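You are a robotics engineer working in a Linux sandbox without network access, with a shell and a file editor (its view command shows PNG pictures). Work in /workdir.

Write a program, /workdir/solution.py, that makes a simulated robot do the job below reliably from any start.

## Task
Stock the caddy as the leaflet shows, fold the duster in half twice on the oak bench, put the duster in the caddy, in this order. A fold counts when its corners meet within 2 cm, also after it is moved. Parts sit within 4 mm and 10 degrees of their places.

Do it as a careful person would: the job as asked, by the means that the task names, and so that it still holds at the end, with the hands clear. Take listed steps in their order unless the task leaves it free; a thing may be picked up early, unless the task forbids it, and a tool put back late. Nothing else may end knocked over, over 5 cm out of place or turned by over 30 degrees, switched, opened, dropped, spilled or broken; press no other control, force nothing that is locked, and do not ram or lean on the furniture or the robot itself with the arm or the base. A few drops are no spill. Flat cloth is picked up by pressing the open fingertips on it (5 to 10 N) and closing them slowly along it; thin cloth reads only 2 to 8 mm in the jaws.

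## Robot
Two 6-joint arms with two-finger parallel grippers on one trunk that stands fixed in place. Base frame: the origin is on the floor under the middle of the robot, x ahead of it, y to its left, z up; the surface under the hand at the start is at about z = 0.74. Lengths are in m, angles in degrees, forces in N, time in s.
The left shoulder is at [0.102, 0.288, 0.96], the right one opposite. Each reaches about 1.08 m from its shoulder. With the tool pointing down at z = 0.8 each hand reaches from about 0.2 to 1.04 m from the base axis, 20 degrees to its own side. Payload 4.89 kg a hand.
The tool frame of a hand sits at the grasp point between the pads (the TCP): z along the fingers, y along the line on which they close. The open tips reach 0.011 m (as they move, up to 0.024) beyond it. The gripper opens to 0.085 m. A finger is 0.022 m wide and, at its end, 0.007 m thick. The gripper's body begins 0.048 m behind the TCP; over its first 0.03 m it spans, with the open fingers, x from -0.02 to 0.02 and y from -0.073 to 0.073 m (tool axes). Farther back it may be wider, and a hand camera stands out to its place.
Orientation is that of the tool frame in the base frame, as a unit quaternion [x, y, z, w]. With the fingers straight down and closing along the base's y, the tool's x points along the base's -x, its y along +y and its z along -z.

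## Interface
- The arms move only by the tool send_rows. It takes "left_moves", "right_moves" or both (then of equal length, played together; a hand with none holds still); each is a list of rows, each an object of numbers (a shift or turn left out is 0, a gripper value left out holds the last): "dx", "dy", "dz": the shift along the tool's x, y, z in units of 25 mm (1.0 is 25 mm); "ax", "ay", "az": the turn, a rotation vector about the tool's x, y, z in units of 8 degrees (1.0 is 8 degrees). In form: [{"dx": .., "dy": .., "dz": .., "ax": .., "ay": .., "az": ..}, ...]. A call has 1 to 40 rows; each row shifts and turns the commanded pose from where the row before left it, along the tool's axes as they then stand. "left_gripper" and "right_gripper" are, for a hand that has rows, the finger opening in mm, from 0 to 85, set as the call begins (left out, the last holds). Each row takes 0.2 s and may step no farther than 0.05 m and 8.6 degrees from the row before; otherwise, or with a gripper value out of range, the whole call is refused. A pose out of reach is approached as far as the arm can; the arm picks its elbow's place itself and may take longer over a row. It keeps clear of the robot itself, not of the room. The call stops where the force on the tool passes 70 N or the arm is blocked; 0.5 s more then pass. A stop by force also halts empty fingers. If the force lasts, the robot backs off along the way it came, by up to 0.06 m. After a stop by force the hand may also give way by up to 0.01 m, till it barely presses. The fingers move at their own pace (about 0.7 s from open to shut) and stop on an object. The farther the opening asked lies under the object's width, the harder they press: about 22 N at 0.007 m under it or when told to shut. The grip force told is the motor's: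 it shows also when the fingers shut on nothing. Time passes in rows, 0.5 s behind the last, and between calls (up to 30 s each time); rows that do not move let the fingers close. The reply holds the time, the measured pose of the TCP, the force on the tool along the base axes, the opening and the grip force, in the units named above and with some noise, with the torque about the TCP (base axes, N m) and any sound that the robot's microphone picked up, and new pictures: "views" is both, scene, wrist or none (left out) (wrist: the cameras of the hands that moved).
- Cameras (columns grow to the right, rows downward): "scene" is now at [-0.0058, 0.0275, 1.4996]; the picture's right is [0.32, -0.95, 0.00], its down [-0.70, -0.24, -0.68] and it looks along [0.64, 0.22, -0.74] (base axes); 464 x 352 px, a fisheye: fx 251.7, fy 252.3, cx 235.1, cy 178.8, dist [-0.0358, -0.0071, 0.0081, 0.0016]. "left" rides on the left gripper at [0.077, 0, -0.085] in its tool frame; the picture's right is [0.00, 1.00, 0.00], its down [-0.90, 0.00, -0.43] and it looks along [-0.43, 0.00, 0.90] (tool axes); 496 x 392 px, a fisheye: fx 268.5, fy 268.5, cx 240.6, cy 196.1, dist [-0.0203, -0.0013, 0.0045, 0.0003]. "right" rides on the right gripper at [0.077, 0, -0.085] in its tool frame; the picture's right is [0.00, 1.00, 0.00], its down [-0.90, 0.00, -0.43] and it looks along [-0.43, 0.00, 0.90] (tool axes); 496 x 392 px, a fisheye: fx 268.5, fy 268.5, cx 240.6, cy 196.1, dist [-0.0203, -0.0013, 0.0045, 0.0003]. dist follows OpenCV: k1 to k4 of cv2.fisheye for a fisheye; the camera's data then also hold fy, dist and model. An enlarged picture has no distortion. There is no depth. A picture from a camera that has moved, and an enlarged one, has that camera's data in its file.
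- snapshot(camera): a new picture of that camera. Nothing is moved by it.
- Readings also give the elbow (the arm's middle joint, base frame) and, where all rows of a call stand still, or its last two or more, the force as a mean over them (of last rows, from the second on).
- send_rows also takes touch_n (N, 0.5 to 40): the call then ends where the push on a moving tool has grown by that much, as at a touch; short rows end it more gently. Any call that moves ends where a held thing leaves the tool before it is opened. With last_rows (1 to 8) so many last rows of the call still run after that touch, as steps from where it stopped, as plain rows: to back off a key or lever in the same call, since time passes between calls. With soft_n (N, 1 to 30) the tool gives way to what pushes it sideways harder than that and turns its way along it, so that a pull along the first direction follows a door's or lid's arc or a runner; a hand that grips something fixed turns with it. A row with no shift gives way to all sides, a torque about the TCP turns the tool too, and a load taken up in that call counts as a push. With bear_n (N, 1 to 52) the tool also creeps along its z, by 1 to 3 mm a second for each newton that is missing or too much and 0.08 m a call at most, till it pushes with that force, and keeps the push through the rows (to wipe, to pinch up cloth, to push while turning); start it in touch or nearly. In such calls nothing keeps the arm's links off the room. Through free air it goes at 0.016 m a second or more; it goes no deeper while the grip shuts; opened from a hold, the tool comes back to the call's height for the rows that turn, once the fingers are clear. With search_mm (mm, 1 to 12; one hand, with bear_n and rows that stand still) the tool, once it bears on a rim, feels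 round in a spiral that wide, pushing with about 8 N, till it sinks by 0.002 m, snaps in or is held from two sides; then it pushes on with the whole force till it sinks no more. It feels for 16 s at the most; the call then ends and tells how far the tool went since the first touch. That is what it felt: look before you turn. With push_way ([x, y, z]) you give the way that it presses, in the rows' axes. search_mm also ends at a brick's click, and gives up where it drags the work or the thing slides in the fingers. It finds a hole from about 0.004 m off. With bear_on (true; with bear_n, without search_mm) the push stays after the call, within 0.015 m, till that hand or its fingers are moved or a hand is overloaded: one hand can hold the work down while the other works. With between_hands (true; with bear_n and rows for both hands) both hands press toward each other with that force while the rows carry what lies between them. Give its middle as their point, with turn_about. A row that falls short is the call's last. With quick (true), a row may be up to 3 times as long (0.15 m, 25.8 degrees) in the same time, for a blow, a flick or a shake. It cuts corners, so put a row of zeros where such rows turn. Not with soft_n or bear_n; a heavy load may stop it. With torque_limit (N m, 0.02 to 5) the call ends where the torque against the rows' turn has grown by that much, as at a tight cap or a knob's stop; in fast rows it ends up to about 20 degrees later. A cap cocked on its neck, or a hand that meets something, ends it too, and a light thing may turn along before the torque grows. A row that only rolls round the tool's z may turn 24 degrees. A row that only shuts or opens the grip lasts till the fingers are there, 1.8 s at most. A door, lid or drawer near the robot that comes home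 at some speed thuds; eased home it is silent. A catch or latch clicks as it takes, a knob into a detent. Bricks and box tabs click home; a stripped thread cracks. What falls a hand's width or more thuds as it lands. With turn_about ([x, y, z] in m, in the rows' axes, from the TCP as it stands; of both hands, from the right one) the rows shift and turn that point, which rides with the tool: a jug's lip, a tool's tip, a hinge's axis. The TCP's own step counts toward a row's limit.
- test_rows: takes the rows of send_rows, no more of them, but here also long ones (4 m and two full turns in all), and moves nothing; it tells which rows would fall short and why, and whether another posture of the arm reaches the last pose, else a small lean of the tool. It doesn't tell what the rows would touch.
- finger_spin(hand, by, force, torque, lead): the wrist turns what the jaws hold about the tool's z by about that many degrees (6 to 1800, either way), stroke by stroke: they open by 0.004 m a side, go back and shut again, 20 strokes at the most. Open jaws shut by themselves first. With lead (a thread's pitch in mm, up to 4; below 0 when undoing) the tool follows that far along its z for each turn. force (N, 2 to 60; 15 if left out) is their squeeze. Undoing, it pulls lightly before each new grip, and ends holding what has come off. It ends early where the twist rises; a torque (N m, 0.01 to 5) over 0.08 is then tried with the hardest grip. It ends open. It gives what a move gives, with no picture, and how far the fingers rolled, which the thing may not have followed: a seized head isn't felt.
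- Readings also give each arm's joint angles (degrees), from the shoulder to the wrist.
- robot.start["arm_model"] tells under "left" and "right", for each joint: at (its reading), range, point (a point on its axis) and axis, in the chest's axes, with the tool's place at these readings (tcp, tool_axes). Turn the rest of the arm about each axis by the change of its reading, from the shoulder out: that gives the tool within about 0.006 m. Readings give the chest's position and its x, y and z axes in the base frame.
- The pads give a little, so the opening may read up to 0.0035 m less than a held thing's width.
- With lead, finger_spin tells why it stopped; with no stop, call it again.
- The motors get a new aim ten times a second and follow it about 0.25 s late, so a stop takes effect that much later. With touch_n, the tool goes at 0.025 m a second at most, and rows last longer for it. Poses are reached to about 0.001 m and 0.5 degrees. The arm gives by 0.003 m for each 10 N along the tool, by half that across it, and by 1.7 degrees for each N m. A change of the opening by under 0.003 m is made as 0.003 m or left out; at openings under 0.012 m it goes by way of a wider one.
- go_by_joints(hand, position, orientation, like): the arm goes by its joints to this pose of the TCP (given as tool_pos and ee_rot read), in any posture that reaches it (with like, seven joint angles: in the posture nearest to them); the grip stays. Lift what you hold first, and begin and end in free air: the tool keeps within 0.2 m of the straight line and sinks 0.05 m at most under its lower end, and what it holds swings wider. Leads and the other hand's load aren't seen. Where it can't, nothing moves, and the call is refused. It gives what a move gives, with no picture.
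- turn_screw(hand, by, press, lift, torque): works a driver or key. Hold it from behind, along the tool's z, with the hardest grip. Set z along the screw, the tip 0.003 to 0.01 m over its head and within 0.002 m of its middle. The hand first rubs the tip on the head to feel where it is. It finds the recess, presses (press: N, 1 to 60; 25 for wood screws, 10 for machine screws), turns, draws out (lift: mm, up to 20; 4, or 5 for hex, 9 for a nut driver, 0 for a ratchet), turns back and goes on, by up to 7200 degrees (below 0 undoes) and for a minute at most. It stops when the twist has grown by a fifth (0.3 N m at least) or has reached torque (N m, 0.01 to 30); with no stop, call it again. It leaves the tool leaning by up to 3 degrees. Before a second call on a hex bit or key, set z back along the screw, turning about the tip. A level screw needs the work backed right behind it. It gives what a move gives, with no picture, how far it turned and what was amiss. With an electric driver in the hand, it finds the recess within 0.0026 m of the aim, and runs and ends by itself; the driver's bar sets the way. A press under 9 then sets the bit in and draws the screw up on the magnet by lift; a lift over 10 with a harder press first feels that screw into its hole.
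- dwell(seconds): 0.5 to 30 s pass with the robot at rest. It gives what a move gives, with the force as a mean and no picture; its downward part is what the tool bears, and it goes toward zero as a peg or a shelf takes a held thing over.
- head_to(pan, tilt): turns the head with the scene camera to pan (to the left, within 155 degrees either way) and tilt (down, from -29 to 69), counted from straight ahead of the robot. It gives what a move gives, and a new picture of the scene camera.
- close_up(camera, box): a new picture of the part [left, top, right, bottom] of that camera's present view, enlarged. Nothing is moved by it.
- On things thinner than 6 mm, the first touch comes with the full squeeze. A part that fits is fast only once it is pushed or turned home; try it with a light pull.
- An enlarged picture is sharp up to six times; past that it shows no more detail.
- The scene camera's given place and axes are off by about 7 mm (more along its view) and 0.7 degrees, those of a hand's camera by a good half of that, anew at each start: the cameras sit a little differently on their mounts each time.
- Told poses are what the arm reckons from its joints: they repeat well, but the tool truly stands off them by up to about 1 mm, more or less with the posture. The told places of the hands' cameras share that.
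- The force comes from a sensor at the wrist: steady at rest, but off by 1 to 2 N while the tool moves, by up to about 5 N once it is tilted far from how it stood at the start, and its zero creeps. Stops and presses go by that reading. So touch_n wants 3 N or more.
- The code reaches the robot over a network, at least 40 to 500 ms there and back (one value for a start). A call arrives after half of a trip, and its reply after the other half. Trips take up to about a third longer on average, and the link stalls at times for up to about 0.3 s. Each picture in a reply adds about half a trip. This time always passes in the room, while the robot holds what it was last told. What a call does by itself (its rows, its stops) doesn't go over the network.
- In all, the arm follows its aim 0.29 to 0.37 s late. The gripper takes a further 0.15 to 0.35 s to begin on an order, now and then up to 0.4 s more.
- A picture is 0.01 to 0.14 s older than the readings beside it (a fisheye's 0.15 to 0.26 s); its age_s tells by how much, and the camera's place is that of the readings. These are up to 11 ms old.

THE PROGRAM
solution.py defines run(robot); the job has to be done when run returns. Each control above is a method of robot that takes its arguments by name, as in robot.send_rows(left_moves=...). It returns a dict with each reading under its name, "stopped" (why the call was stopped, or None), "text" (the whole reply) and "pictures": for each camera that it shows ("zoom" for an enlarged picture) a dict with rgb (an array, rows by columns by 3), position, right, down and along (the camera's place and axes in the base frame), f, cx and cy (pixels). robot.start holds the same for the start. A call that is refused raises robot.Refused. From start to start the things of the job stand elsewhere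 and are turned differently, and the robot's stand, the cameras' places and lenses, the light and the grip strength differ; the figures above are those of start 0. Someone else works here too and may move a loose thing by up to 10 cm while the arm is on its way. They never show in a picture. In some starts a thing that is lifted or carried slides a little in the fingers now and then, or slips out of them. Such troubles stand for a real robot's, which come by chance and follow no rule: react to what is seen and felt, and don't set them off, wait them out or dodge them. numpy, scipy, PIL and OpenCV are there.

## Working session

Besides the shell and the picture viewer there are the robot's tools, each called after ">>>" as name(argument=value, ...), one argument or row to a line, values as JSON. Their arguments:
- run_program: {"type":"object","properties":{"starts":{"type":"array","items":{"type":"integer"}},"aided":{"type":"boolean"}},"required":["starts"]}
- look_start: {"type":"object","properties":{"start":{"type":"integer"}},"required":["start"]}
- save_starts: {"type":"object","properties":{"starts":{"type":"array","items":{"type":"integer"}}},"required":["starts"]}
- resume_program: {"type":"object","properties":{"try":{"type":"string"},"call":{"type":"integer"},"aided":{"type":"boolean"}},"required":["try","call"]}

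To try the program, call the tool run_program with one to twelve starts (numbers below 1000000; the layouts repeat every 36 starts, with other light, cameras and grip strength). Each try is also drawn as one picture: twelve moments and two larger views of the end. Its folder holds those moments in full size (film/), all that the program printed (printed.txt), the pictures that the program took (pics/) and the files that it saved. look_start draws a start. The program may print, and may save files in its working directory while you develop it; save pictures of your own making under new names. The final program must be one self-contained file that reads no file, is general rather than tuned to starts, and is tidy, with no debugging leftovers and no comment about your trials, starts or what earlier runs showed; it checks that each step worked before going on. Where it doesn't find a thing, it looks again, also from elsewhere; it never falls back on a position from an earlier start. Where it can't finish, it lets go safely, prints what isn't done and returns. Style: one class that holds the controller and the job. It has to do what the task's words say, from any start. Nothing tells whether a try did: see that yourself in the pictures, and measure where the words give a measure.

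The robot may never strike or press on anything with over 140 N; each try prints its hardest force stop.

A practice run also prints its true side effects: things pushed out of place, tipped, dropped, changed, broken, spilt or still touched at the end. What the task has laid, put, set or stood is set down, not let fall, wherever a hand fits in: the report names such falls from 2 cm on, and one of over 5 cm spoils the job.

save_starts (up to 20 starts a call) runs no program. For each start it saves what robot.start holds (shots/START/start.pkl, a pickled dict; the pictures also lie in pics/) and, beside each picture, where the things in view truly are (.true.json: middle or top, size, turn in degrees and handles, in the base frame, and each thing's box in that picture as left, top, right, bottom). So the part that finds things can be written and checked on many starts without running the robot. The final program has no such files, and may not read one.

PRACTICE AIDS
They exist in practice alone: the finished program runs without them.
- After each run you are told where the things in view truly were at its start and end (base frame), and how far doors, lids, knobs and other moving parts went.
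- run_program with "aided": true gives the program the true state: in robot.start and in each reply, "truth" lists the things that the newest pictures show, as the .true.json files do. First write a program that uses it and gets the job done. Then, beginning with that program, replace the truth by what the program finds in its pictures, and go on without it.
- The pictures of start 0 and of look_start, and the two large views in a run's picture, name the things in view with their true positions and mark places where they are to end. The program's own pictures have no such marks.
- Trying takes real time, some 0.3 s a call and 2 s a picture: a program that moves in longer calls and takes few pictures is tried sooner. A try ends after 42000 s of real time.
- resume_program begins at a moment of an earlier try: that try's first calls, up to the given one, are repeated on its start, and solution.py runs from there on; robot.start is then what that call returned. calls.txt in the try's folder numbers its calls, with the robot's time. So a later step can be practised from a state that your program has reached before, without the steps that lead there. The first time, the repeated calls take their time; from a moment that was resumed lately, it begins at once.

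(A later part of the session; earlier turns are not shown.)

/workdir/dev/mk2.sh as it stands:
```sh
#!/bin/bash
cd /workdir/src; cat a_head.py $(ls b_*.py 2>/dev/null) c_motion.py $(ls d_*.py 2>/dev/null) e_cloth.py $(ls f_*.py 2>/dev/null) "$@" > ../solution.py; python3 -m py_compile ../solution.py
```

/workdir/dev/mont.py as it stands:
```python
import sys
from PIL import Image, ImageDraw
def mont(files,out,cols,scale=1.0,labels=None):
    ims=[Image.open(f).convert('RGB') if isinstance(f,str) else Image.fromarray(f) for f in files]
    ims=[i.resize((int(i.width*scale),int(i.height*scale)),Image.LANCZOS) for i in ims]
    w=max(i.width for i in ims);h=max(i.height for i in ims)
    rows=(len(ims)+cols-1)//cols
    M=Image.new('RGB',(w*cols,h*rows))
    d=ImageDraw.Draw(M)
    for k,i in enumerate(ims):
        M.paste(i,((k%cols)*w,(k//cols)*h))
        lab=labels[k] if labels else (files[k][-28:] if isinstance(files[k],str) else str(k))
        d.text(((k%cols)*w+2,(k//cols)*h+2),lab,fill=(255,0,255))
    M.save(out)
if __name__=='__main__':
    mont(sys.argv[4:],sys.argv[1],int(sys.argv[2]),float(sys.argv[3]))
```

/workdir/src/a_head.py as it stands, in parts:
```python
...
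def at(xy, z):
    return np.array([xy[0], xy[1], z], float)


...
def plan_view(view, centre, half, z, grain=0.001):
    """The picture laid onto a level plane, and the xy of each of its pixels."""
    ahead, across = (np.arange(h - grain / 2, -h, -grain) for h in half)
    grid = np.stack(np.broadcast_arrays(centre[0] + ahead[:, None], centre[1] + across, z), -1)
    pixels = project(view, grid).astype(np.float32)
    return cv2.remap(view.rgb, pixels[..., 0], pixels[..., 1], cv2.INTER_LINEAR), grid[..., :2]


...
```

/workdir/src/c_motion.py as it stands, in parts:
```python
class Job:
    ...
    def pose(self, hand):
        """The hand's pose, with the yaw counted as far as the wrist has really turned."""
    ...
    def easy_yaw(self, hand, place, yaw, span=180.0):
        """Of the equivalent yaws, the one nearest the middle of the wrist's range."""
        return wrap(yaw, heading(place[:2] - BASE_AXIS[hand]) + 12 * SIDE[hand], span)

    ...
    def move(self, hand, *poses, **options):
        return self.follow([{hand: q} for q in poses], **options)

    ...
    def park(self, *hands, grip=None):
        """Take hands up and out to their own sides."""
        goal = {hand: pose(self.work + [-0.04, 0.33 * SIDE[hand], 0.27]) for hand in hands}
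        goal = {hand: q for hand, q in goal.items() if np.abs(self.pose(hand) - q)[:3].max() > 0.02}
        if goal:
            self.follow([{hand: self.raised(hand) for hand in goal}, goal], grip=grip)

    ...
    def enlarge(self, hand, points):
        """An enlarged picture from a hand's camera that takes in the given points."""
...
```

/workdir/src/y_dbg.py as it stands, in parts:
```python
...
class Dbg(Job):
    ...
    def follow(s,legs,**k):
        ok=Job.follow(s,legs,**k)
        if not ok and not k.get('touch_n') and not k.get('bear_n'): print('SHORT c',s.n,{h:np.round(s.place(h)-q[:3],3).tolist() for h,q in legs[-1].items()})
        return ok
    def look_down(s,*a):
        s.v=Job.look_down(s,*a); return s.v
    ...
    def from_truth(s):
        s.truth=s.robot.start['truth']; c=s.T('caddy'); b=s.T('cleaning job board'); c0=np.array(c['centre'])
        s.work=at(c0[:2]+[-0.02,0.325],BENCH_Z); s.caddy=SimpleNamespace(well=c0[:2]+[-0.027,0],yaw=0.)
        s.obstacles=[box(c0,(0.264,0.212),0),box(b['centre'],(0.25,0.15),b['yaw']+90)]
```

View /workdir/start0/pics/000_scene.png

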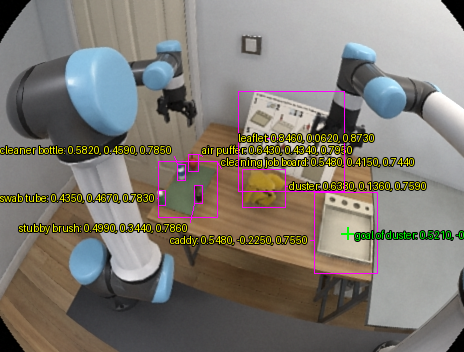

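```bash
cd /workdir && ls shots/0 shots/0/pics && cat shots/0/pics/*scene*.true.json | head -c 5000; echo; cat dev/summ2.py; python3 dev/summ2.py | head -60
```

```text
shots/0:
pics
start.pkl

shots/0/pics:
000_left.json
000_left.png
000_left.true.json
000_right.json
000_right.png
000_right.true.json
000_scene.json
000_scene.png
000_scene.true.json
{"time_s": 0.0, "things": [{"name": "stubby brush", "centre": [0.499, 0.344, 0.786], "size": [0.025, 0.025, 0.075], "yaw": -158.0, "tilt": 0, "foot_top_z": [0.749, 0.824], "box": [194, 185, 202, 203]}, {"name": "air puffer", "centre": [0.643, 0.434, 0.795], "size": [0.042, 0.04, 0.092], "yaw": 141.0, "tilt": 0, "foot_top_z": [0.749, 0.841], "box": [188, 154, 198, 171]}, {"name": "cleaner bottle", "centre": [0.582, 0.459, 0.785], "size": [0.028, 0.028, 0.072], "yaw": 41.0, "tilt": 0, "foot_top_z": [0.749, 0.821], "box": [177, 164, 185, 180]}, {"name": "swab tube", "centre": [0.435, 0.467, 0.783], "size": [0.019, 0.019, 0.068], "yaw": -29.0, "tilt": 0, "foot_top_z": [0.749, 0.817], "box": [158, 190, 165, 205]}, {"name": "duster", "centre": [0.638, 0.136, 0.759], "corners": [[0.549, 0.187, 0.741], [0.565, 0.077, 0.77], [0.695, 0.052, 0.75], [0.715, 0.201, 0.751]], "top_z": 0.791, "own_corners": [[0.581, 0.111, 0.741], [0.549, 0.187, 0.741], [0.624, 0.12, 0.776], [0.659, 0.075, 0.741]], "lies_open": 0.21, "box": [242, 169, 285, 207]}, {"name": "oak bench", "top": [0.678, 0.08, 0.74], "size": [0.842, 0.63], "yaw": -90.0}, {"name": "caddy", "top": [0.521, -0.225, 0.746], "size": [0.198, 0.196], "yaw": -90.0}, {"name": "cleaning job board", "centre": [0.548, 0.415, 0.744], "size": [0.15, 0.25, 0.009], "yaw": -90.0, "tilt": 0, "foot_top_z": [0.74, 0.749], "box": [158, 161, 217, 217]}, {"name": "caddy", "centre": [0.548, -0.225, 0.755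], "size": [0.212, 0.264, 0.03], "yaw": -90.0, "tilt": 0, "foot_top_z": [0.74, 0.77], "box": [314, 192, 377, 273]}, {"name": "leaflet", "centre": [0.846, 0.062, 0.873], "size": [0.42, 0.193, 0.265], "yaw": -99.0, "tilt": 0, "foot_top_z": [0.74, 1.005], "box": [238, 91, 344, 191]}]}
import json,pickle,numpy as np
for s in range(36):
    T={}
    for c in ('scene','left','right'):
        for t in json.load(open(f'shots/{s}/pics/000_{c}.true.json'))['things']:
            T[t['name']+('_top' if 'top' in t else '')]=t
    cad=np.array(T['caddy']['centre'][:2])
    b=cad+[0.13,0.305]
    o=f"{s:2d} bench {b.round(3)} cad{T['caddy']['yaw']} "
    for k in ('stubby brush','air puffer','cleaner bottle','swab tube'):
        t=T.get(k)
        if t is None: o+='  ---'; continue
        p=np.array(t['centre'][:2])-b
        o+=f"| {k[:3]} {p[0]:+.2f} {p[1]:+.2f} "+(f"L{t['yaw']:+4.0f} t{t['tilt']}" if t['tilt']>20 else '        ')
    for k in ('duster','cleaning job board','leaflet'):
        t=T.get(k)
        if t is None: o+='  ---'; continue
        p=np.array(t['centre'][:2])-b
        o+=f"| {k[:3]} {p[0]:+.2f} {p[1]:+.2f} {t.get('yaw',t.get('lies_open'))}"
    print(o, [k for k in T if k not in ('stubby brush','air puffer','cleaner bottle','swab tube','duster','cleaning job board','leaflet','caddy','caddy_top','oak bench_top')], T.get('oak bench_top',{}).get('top'))
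 0 bench [0.678 0.08 ] cad-90.0 | stu -0.18 +0.26         | air -0.04 +0.35         | cle -0.10 +0.38         | swa -0.24 +0.39         | dus -0.04 +0.06 0.21| cle -0.13 +0.33 -90.0| lea +0.17 -0.02 -99.0 [] [0.678, 0.08, 0.74]
 1 bench [ 0.728 -0.02 ] cad-90.0 | stu -0.05 +0.38         | air -0.24 +0.32         | cle -0.25 +0.41         | swa -0.12 +0.37         | dus -0.04 +0.02 0.21| cle -0.14 +0.33 -91.0| lea +0.15 +0.06 -96.0 [] [0.728, -0.02, 0.74]
 2 bench [0.728 0.03 ] cad-90.0 | stu -0.20 +0.26         | air -0.08 +0.32         | cle -0.07 +0.22 L  +0 t90| swa -0.24 +0.31         | dus -0.04 +0.02 0.24| cle -0.13 +0.34 -90.0| lea +0.17 +0.06 -85.0 [] [0.728, 0.03, 0.74]
 3 bench [0.728 0.08 ] cad-90.0 | stu +0.03 +0.34 L -92 t90| air -0.10 +0.34         | cle -0.22 +0.21 L  -2 t90| swa -0.17 +0.40         | dus -0.11 +0.01 0.26| cle -0.13 +0.33 -90.0| lea +0.16 +0.07 -87.0 [] [0.728, 0.08, 0.74]
 4 bench [0.778 0.13 ] cad-90.0 | stu -0.14 +0.32         | air -0.27 +0.35         | cle -0.11 +0.26         | swa -0.18 +0.33         | dus -0.06 -0.00 0.22| cle -0.16 +0.30 -103.0  --- [] [0.778, 0.13, 0.74]
 5 bench [0.678 0.03 ] cad-90.0 | stu -0.10 +0.28         | air -0.25 +0.33         | cle -0.22 +0.40         | swa -0.01 +0.36         | dus -0.06 +0.01 0.22| cle -0.13 +0.34 -90.0| lea +0.17 +0.01 -96.0 [] [0.678, 0.03, 0.74]
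 6 bench [ 0.728 -0.02 ] cad-90.0 | stu -0.15 +0.38         | air +0.05 +0.36 L -98 t80| cle -0.14 +0.30         | swa -0.08 +0.26         | dus -0.07 +0.01 0.19| cle -0.13 +0.34 -90.0  --- [] None
 7 bench [0.778 0.03 ] cad-90.0 | stu -0.20 +0.31         | air -0.01 +0.29         | cle -0.11 +0.31         | swa -0.24 +0.38         | dus -0.08 +0.06 0.22| cle -0.13 +0.34 -90.0  --- [] [0.778, 0.03, 0.74]
 8 bench [0.678 0.13 ] cad-90.0 | stu -0.15 +0.41         | air -0.11 +0.21 L  +5 t80| cle -0.00 +0.22 L  +4 t90| swa -0.19 +0.34         | dus -0.06 +0.02 0.19| cle -0.13 +0.34 -90.0| lea +0.12 +0.05 -93.0 [] [0.678, 0.13, 0.74]
 9 bench [ 0.678 -0.02 ] cad-90.0 | stu -0.02 +0.22 L+180 t90| air -0.02 +0.33         | cle -0.12 +0.22 L  +2 t90| swa -0.25 +0.28         | dus -0.09 +0.05 0.21| cle -0.13 +0.34 -90.0| lea +0.17 +0.08 -93.0 [] [0.678, -0.02, 0.74]
10 bench [ 0.728 -0.02 ] cad-90.0 | stu -0.09 +0.35         | air -0.23 +0.39         | cle -0.01 +0.22 L-176 t90| swa -0.14 +0.34         | dus -0.02 +0.06 0.2| cle -0.13 +0.34 -90.0| lea +0.18 -0.02 -95.0 [] [0.728, -0.02, 0.74]
11 bench [ 0.728 -0.02 ] cad-90.0 | stu -0.02 +0.26         | air -0.07 +0.35         | cle -0.15 +0.39         | swa -0.10 +0.28         | dus -0.09 -0.01 0.22| cle -0.14 +0.33 -90.0| lea +0.14 -0.01 -94.0 [] [0.728, -0.02, 0.74]
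12 bench [ 0.728 -0.02 ] cad-90.0 | stu -0.16 +0.33         | air -0.24 +0.31         | cle -0.03 +0.41         | swa +0.02 +0.34 L +89 t89| dus -0.05 +0.02 0.21| cle -0.14 +0.34 -90.0  --- [] None
13 bench [ 0.678 -0.07 ] cad-90.0 | stu -0.14 +0.31         | air -0.18 +0.19 L -23 t80| cle -0.25 +0.38         | swa -0.29 +0.32 L -93 t89| dus -0.11 +0.03 0.19| cle -0.13 +0.34 -90.0| lea +0.16 +0.11 -95.0 [] [0.678, -0.07, 0.74]
14 bench [0.778 0.08 ] cad-90.0 | stu -0.25 +0.32         | air -0.14 +0.31         | cle +0.04 +0.31 L +90 t90| swa -0.22 +0.27         | dus -0.08 +0.03 0.2| cle -0.13 +0.33 -90.0  --- [] [0.778, 0.08, 0.74]
15 bench [ 0.728 -0.02 ] cad-90.0 | stu -0.01 +0.33         | air -0.01 +0.40         | cle -0.28 +0.29 L -90 t90| swa -0.07 +0.35         | dus -0.11 -0.01 0.2| cle -0.12 +0.33 -90.0| lea +0.16 +0.03 -94.0 [] [0.728, -0.02, 0.74]
16 bench [ 0.728 -0.02 ] cad-90.0 | stu -0.07 +0.39         | air +0.07 +0.37 L -57 t80| cle -0.10 +0.22 L-180 t90| swa -0.14 +0.33         | dus -0.10 +0.05 0.2| cle -0.13 +0.34 -90.0| lea +0.17 -0.01 -84.0 [] [0.728, -0.02, 0.74]
17 bench [0.678 0.03 ] cad-90.0 | stu -0.05 +0.22 L-180 t90| air -0.15 +0.38         | cle -0.20 +0.31         | swa -0.02 +0.36         | dus -0.04 +0.04 0.21| cle -0.13 +0.34 -90.0| lea +0.15 +0.02 -84.0 [] [0.678, 0.03, 0.74]
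18 bench [ 0.728 -0.02 ] cad-90.0 | stu +0.04 +0.33 L +85 t90| air -0.19 +0.27         | cle -0.12 +0.28         | swa -0.25 +0.34         | dus -0.10 +0.06 0.2| cle -0.13 +0.31 -96.0| lea +0.15 -0.00 -91.0 [] [0.728, -0.02, 0.74]
19 bench [0.678 0.13 ] cad-90.0 | stu -0.23 +0.29         | air -0.05 +0.32         | cle -0.16 +0.34         | swa -0.11 +0.34         | dus -0.03 +0.02 0.21| cle -0.14 +0.30 -96.0| lea +0.17 +0.10 -81.0 [] None
20 bench [ 0.728 -0.02 ] cad-90.0 | stu -0.09 +0.34         | air -0.15 +0.38         | cle -0.07 +0.40         | swa -0.24 +0.28         | dus -0.05 +0.05 0.2| cle -0.15 +0.33 -86.0| lea +0.14 +0.08 -85.0 [] [0.728, -0.02, 0.74]
21 bench [0.678 0.08 ] cad-90.0 | stu -0.02 +0.28         | air -0.10 +0.29         | cle -0.26 +0.31         | swa -0.16 +0.27         | dus -0.07 -0.00 0.25| cle -0.14 +0.31 -100.0| lea +0.16 +0.06 -101.0 [] [0.678, 0.08, 0.74]
22 bench [ 0.678 -0.02 ] cad-90.0 | stu -0.19 +0.36         | air -0.01 +0.26         | cle -0.14 +0.34         | swa -0.02 +0.41         | dus -0.07 +0.01 0.25| cle -0.13 +0.34 -90.0| lea +0.18 +0.07 -95.0 [] [0.678, -0.02, 0.74]
23 bench [0.678 0.03 ] cad-90.0 | stu -0.00 +0.36         | air -0.11 +0.40         | cle -0.02 +0.41         | swa -0.19 +0.26         | dus -0.04 +0.07 0.2| cle -0.11 +0.33 -88.0| lea +0.17 -0.01 -87.0 [] [0.678, 0.03, 0.74]
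24 bench [0.678 0.08 ] cad-90.0 | stu -0.18 +0.27         | air -0.06 +0.40         | cle -0.22 +0.37         | swa -0.26 +0.23 L+174 t89| dus -0.14 +0.01 0.21| cle -0.13 +0.33 -90.0| lea +0.16 +0.03 -86.0 [] [0.678, 0.08, 0.74]
25 bench [0.678 0.03 ] cad-90.0 | stu -0.25 +0.40         | air -0.05 +0.40         | cle +0.03 +0.34 L +90 t90| swa -0.15 +0.30         | dus -0.08 +0.02 0.19| cle -0.13 +0.34 -90.0| lea +0.15 +0.02 -95.0 [] [0.678, 0.03, 0.74]
26 bench [0.678 0.03 ] cad-90.0 | stu -0.24 +0.38         | air -0.06 +0.27         | cle -0.13 +0.33         | swa -0.22 +0.23 L-180 t89| dus -0.01 +0.06 0.21| cle -0.13 +0.34 -90.0| lea +0.18 +0.08 -82.0 [] [0.678, 0.03, 0.74]
27 bench [0.778 0.03 ] cad-90.0 | stu -0.27 +0.26 L -81 t90| air -0.12 +0.40         | cle -0.23 +0.39         | swa -0.13 +0.35         | dus -0.08 +0.03 0.21| cle -0.10 +0.33 -90.0  --- [] [0.778, 0.03, 0.74]
28 bench [0.778 0.08 ] cad-90.0 | stu -0.03 +0.28         | air -0.07 +0.34         | cle -0.10 +0.27         | swa -0.16 +0.23 L  -1 t89| dus -0.02 +0.03 0.17| cle -0.14 +0.33 -90.0  --- [] None
29 bench [ 0.728 -0.02 ] cad-90.0 | stu -0.15 +0.40         | air +0.05 +0.26 L -90 t80| cle -0.13 +0.29         | swa -0.18 +0.27         | dus -0.02 +0.03 0.2| cle -0.13 +0.34 -90.0| lea +0.14 -0.00 -91.0 [] None
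30 bench [0.678 0.08 ] cad-90.0 | stu -0.25 +0.30         | air -0.05 +0.40         | cle -0.12 +0.29         | swa -0.23 +0.41         | dus -0.09 -0.01 0.2| cle -0.13 +0.33 -90.0| lea +0.17 +0.07 -90.0 [] [0.678, 0.08, 0.74]
31 bench [0.678 0.03 ] cad-90.0 | stu -0.01 +0.35         | air -0.01 +0.28         | cle -0.12 +0.30         | swa -0.18 +0.40         | dus -0.06 +0.06 0.21| cle -0.13 +0.34 -90.0| lea +0.14 -0.02 -96.0 [] [0.678, 0.03, 0.74]
32 bench [0.728 0.13 ] cad-90.0 | stu +0.03 +0.25 L-108 t90| air -0.25 +0.38         | cle -0.22 +0.29         | swa -0.15 +0.38         | dus -0.08 +0.04 0.2| cle -0.13 +0.34 -90.0  --- [] [0.728, 0.13, 0.74]
33 bench [0.678 0.03 ] cad-90.0 | stu -0.09 +0.37         | air -0.24 +0.29         | cle -0.06 +0.26         | swa -0.17 +0.36         | dus -0.03 +0.07 0.2| cle -0.13 +0.32 -87.0| lea +0.13 -0.00 -92.0 [] [0.678, 0.03, 0.74]
34 bench [ 0.778 -0.07 ] cad-90.0 | stu -0.11 +0.39         | air -0.31 +0.40 L -81 t80| cle -0.03 +0.37         | swa -0.16 +0.37         | dus -0.10 +0.01 0.2| cle -0.13 +0.34 -90.0| lea +0.19 -0.01 -93.0 [] [0.778, -0.07, 0.74]
35 bench [0.678 0.03 ] cad-90.0 | stu -0.10 +0.35         | air -0.16 +0.19 L-175 t80| cle -0.13 +0.30         | swa -0.26 +0.38         | dus -0.09 +0.01 0.2| cle -0.14 +0.34 -90.0| lea +0.16 +0.12 -86.0 [] [0.678, 0.03, 0.74]
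```

```bash
cd /workdir && ls runs/022_start1/pics | tail -4; ls runs/022_start0/pics | tail -4; python3 dev/mont.py /tmp/m.png 2 1.5 runs/020_start22/pics/199_zoom.png runs/020_start22/pics/201_zoom.png $(ls runs/022_start1/pics/*zoom.png | tail -1) $(ls runs/022_start0/pics/*zoom.png | tail -1); cat runs/020_start22/pics/199_zoom.json
```

```text
101_zoom.json
101_zoom.png
116_zoom.json
116_zoom.png
102_zoom.json
102_zoom.png
119_zoom.json
119_zoom.png
{"position": [0.5433, -0.3255, 1.2197], "right": [-0.0082, 1.0, 0.0019], "down": [0.9555, 0.0073, 0.2951], "along": [0.2951, 0.0043, -0.9555], "f": 322.8, "cx": 240.0, "cy": 408.1, "age_s": 0.164}
```

View /tmp/m.png

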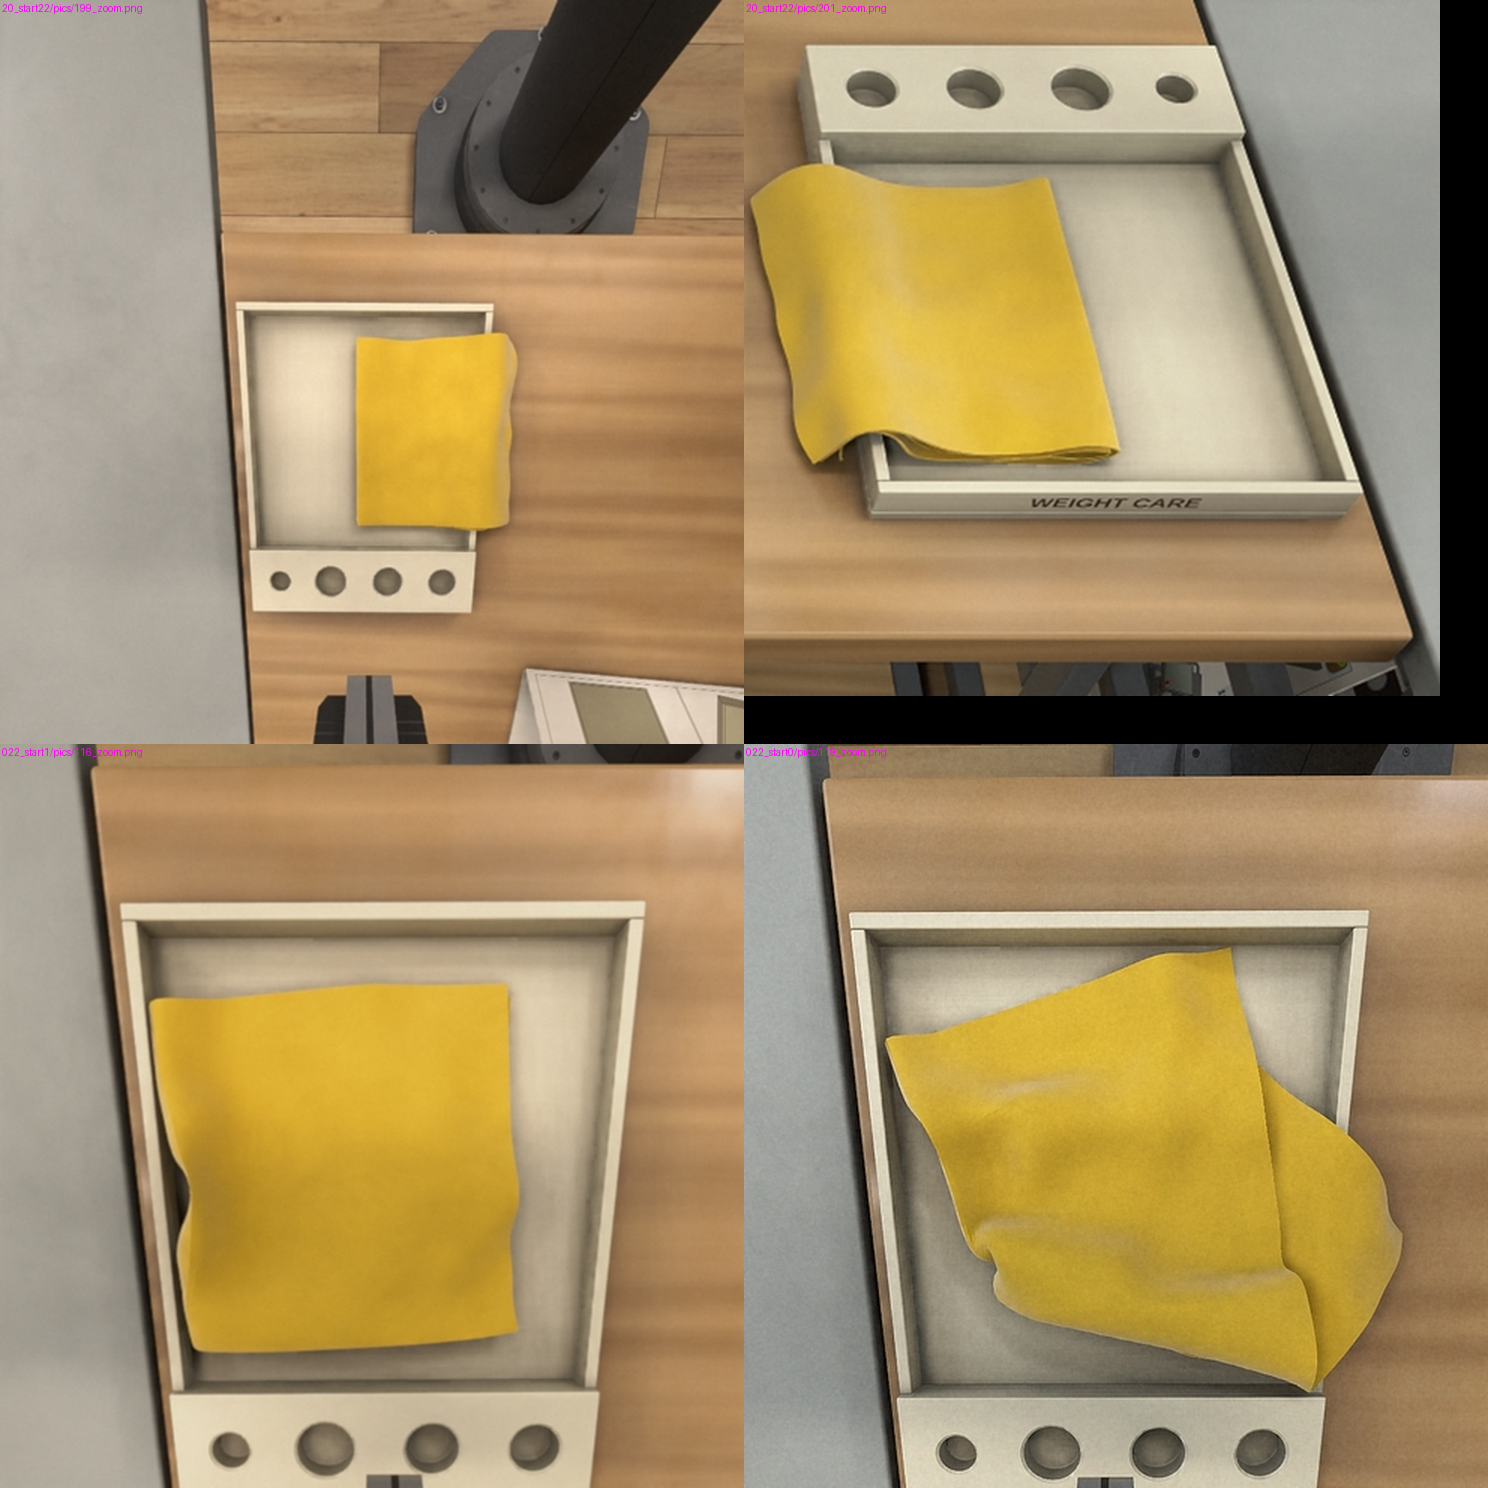

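```bash
cd /workdir && cat > dev/lib.py <<'E'
import sys,json,pickle,glob,os
import numpy as np, cv2
from PIL import Image
np.set_printoptions(precision=4,suppress=True,linewidth=200)
for f in ['/workdir/src/a_head.py']+sorted(glob.glob('/workdir/src/b_*.py')): exec(open(f).read())
def load(p):
    d=json.load(open(p[:-4]+'.json')); rgb=np.array(Image.open(p).convert('RGB'))
    return SimpleNamespace(rgb=rgb,dist=d.get('dist'),place=np.array(d['position']),axes=Rotation.from_matrix(np.c_[d['right'],d['down'],d['along']]).as_matrix(),focus=np.array([d['f'],d.get('fy',d['f'])]),centre=np.array([d['cx'],d['cy']]))
def truth0(s):
    T={}
    for c in ('scene','left','right'):
        for t in json.load(open(f'/workdir/shots/{s%36}/pics/000_{c}.true.json'))['things']: T[t['name']+('_top' if 'top' in t else '')]=t
    return T
E
cat > /tmp/h.py <<'E'
exec(open('/workdir/dev/lib.py').read())
ims=[]
for p,s in (('runs/020_start22/pics/199_zoom.png',22),('runs/020_start22/pics/201_zoom.png',22),('runs/022_start1/pics/116_zoom.png',1),('runs/022_start0/pics/119_zoom.png',0)):
    v=load(p); c=np.array(truth0(s)['caddy']['centre'][:2])
    im,g=plan_view(v,c+[0.1,0],(0.05,0.125),0.77,0.00025)
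    for k in range(-12,13): cv2.line(im,(500+k*40,0),(500+k*40,8 if k%5 else 25),(255,0,0),1)
    for k in range(-5,6): cv2.line(im,(0,200+k*40),(8 if k%5 else 25,200+k*40),(255,0,0),1)
    ims.append(im)
Image.fromarray(np.vstack(ims)).save('/tmp/m.png')
E
python3 /tmp/h.py
```

```text
(no output)
```

View /tmp/m.png

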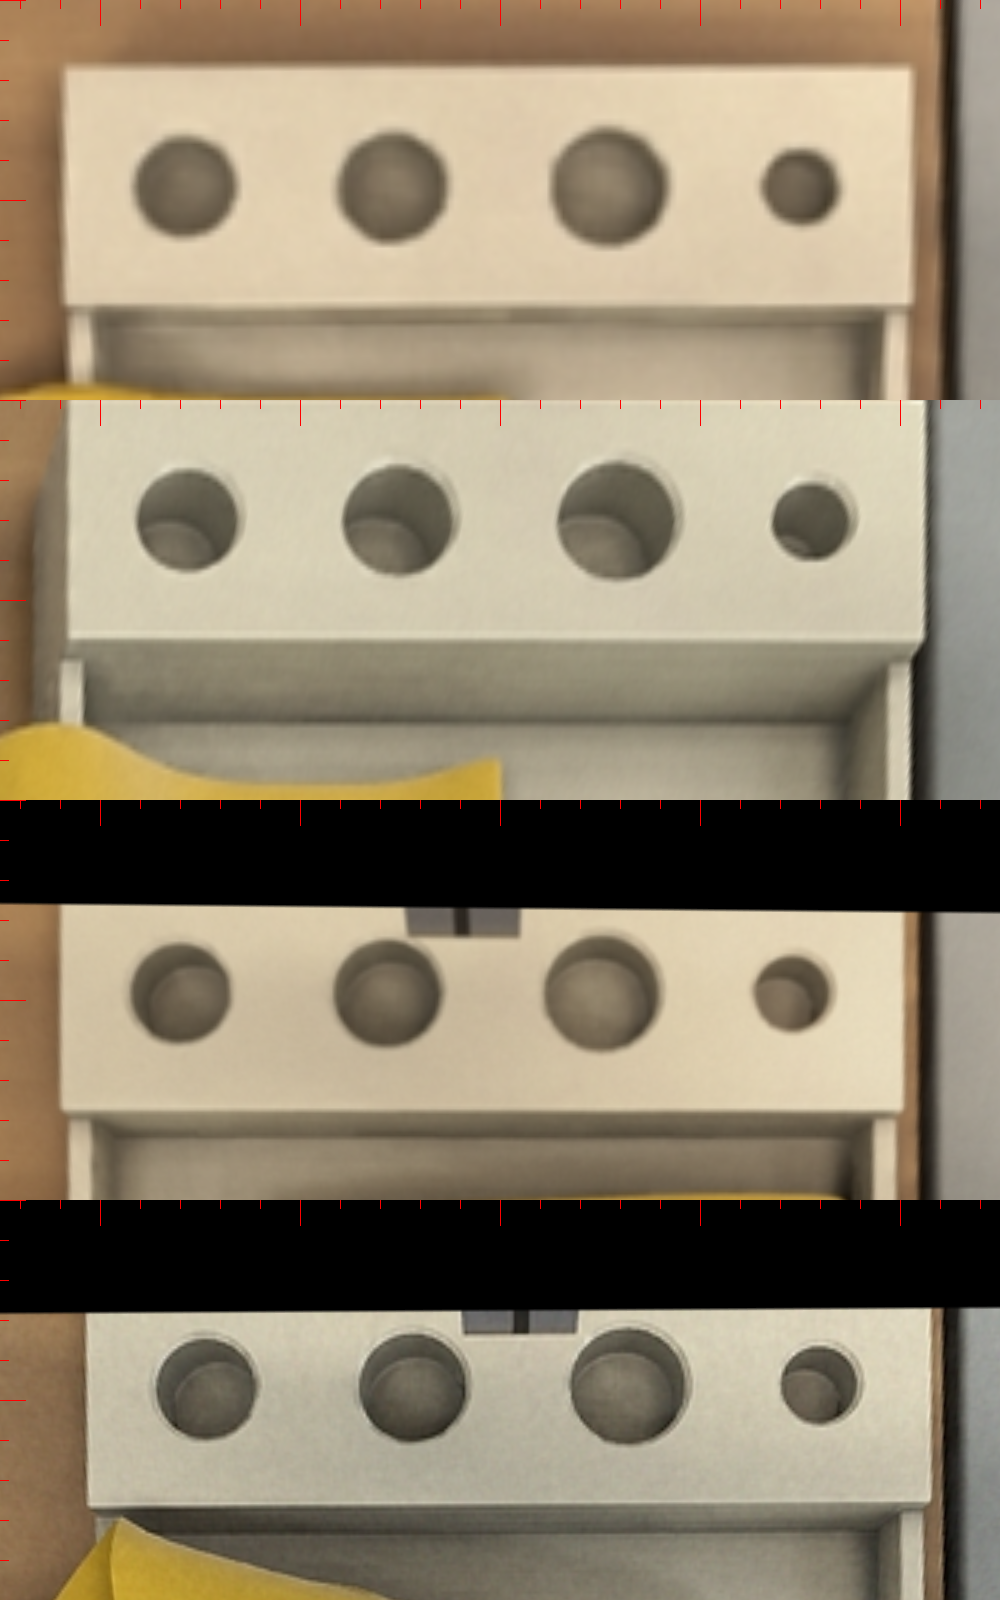

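```bash
cd /workdir
cat > src/z2.py <<'E'
NAMES=['stubby brush','air puffer','cleaner bottle','swab tube']
def run(robot):
    s=Dbg(robot); s.from_truth(); D=[]; P={}
    def keep(tag,v,hand):
        for t in s.truth:
            if 'top' not in t: P[t['name']]=t
        D.append(dict(tag=tag,view=v,truth=dict(P),hand=hand,pose=s.pose(hand))); pickle.dump(D,open('d.pkl','wb'))
    for t in s.truth:
        if 'top' not in t: P[t['name']]=t
    s.follow([{'left':pose([0.52,0.42,1.1]),'right':pose([0.6,-0.27,1.1])}],grip=0,rest=1)
    keep('caddy',s.enlarge('right',[[0.6+i*0.28,-0.27+j*0.3,0.76] for i in (-1,0,1) for j in (-1,0,1)]),'right')
    c=np.array(P['caddy']['centre'][:2])+[0.102,0]
    pts=[at(c+[i*0.04,j*0.115],0.77) for i in (-1,1) for j in (-1,0,1)]
    for yaw,off,h in ((0,(0.05,0),0.3),(0,(0.09,0.0),0.13),(90,(0,0.15),0.2),(90,(-0.04,0.06),0.14),(-70,(0,-0.1),0.16)):
        ok=s.move('right',pose(at(c+off,0.77+h),yaw),rest=2); keep('cal',s.enlarge('right',pts),'right')
    s.park('right')
    b=s.work[:2]+[0.04,0.27]
    keep('over',s.look_down('left',b,(0.24,0.19),0.36),'left')
    s.move('left',pose(at(b+[-0.05,-0.12],1.02),60),rest=2)
    keep('obl',s.enlarge('left',[at(b+[i*0.22,j*0.16],z) for i in (-1,0,1) for j in (-1,0,1) for z in (0.74,0.84)]),'left')
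    for n in NAMES:
        p=np.array(P[n]['centre']); yaw=s.easy_yaw('left',p,s.dice.uniform(0,180))
        s.move('left',pose(at(p,0.93),yaw),rest=2,grip=60)
        keep('near '+n,s.enlarge('left',[p+[i*0.09,j*0.09,k*0.04] for i in (-1,1) for j in (-1,1) for k in (-1,1)]),'left')
    if robot.start['truth'] and abs(s.dice.uniform())<2:
        s.move('left',pose(at(b+[0.04,-0.14],0.87),90,(0,-40)),rest=2,grip=85)
        for n in NAMES:
            p=np.array(P[n]['centre'])
            keep('side '+n,s.enlarge('left',[p+[i*0.04,j*0.04,k*0.05] for i in (-1,1) for j in (-1,1) for k in (-1,1)]),'left')
E
sed -i 's/s.move(.left.,pose(at(b+\[0.04,-0.14\],0.87),90,(0,-40)),rest=2,grip=85)/s.move("left",pose(at(b+[0.0,-0.16],0.93),90),pose(at(b+[0.0,-0.16],0.88),90,(0,-25)),rest=2,grip=85)/' src/z2.py
bash dev/mk2.sh y_dbg.py z2.py; cat dev/mock.py | head -70
```

```text
"""Kinematic stand-in, only to catch coding errors before a real try."""
import sys,os,pickle,json,copy,numpy as np,cv2,importlib.util
from scipy.spatial.transform import Rotation as Rot
class Refused(Exception): pass
class Mock:
    Refused=Refused
    def __init__(s,n):
        s.start=pickle.load(open(f'/workdir/shots/{n}/start.pkl','rb'))
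        s.truth=json.load(open(f'/workdir/shots/{n}/pics/000_scene.true.json'))['things']; s.start['truth']=s.truth
        s.st={k:v for k,v in s.start.items() if k!='pictures'}
        s.p={h:np.array(s.start[h+'_tool_pos']) for h in('left','right')}; s.R={h:Rot.from_quat(s.start[h+'_ee_rot']) for h in s.p}
        cad=[t for t in s.truth if t['name']=='caddy' and 'centre' in t][0]; s.W=np.array(cad['centre'])+[-0.02,0.325,-0.014]
        s.C=s.W+np.array([[1,1,0],[1,-1,0],[-1,-1,0],[-1,1,0]])*0.153
        [t for t in s.truth if t['name']=='duster'][0]['own_corners']=s.C.tolist(); s.calls=0
    def pic(s,c,box=None):
        p=dict(s.start['pictures'][c])
        if c!='scene':
            p['position']=s.p[c]+s.R[c].apply([0.077,0,-0.085]); p['right'],p['down'],p['along']=s.R[c].apply([[0,1,0],[-0.903,0,-0.4297],[-0.4297,0,0.903]])
        if box is not None:
            assert box[2]>box[0] and box[3]>box[1],box
            k=496/max(box[2]-box[0],box[3]-box[1]); p.pop('dist',None); p.pop('fy',None); p['f']*=k*0.9; p['cx']=(p['cx']-box[0])*k; p['cy']=(p['cy']-box[1])*k
            img=np.zeros((int((box[3]-box[1])*k),int((box[2]-box[0])*k),3),np.uint8)+np.uint8([190,150,110])
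            q=(s.C-p['position'])@np.c_[p['right'],p['down'],p['along']]
            cv2.fillPoly(img,[np.int32(q[:,:2]/q[:,2:]*p['f']+[p['cx'],p['cy']])],(210,175,50)); p['rgb']=img
        return p
    def reply(s,pics=None):
        s.calls+=1
        for h in s.p: s.st[h+'_tool_pos']=s.p[h].tolist(); s.st[h+'_ee_rot']=s.R[h].as_quat().tolist()
        r=copy.deepcopy(s.st); r.update(stopped=None,text='mock',pictures=pics or {}); return r
    def send_rows(s,**a):
        n={len(a[h+'_moves']) for h in s.p if h+'_moves' in a}; assert len(n)==1 and 1<=min(n)<=40,n
        k=3 if a.get('quick') else 1
        for h in s.p:
            for r in a.get(h+'_moves',[]):
                d=np.array([r.get(x,0) for x in('dx','dy','dz')])*0.025; w=np.array([r.get(x,0) for x in('ax','ay','az')])*8
                assert np.linalg.norm(d)<=0.05*k and (np.linalg.norm(w)<=8.6*k or (np.hypot(w[0],w[1])<1e-3 and abs(w[2])<24)),(d,w)
                s.p[h]=s.p[h]+s.R[h].apply(d); s.R[h]=s.R[h]*Rot.from_rotvec(w,degrees=True)
            if h+'_gripper' in a: assert 0<=a[h+'_gripper']<=85; s.st[h+'_grip_width']=max(0.0024,a[h+'_gripper']/1000)
        s.st['time_s']+=min(n)*0.2+0.8; v=a.get('views')
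        return s.reply({c:s.pic(c) for c in (['scene'] if v in('scene','both') else [])+([h for h in s.p if h+'_moves' in a] if v in('wrist','both') else [])})
    def test_rows(s,**a): return s.reply()
    def dwell(s,**a): return s.reply()
    def head_to(s,**a): return s.reply({'scene':s.pic('scene')})
    def snapshot(s,camera): return s.reply({camera:s.pic(camera)})
    def close_up(s,camera,box): return s.reply({'zoom':s.pic(camera,box)})
if __name__=='__main__':
    os.makedirs('/tmp/mock',exist_ok=True); os.chdir('/tmp/mock')
    for n in map(int,sys.argv[1:] or [0]):
        sp=importlib.util.spec_from_file_location('sol','/workdir/solution.py'); m=importlib.util.module_from_spec(sp); sp.loader.exec_module(m)
        r=Mock(n); m.run(r); print('ok',n,'calls',r.calls,'sim',round(r.st['time_s']))
```

```bash
cd /workdir && python3 dev/mock.py 0
```

```text
ok 0 calls 30 sim 40
```

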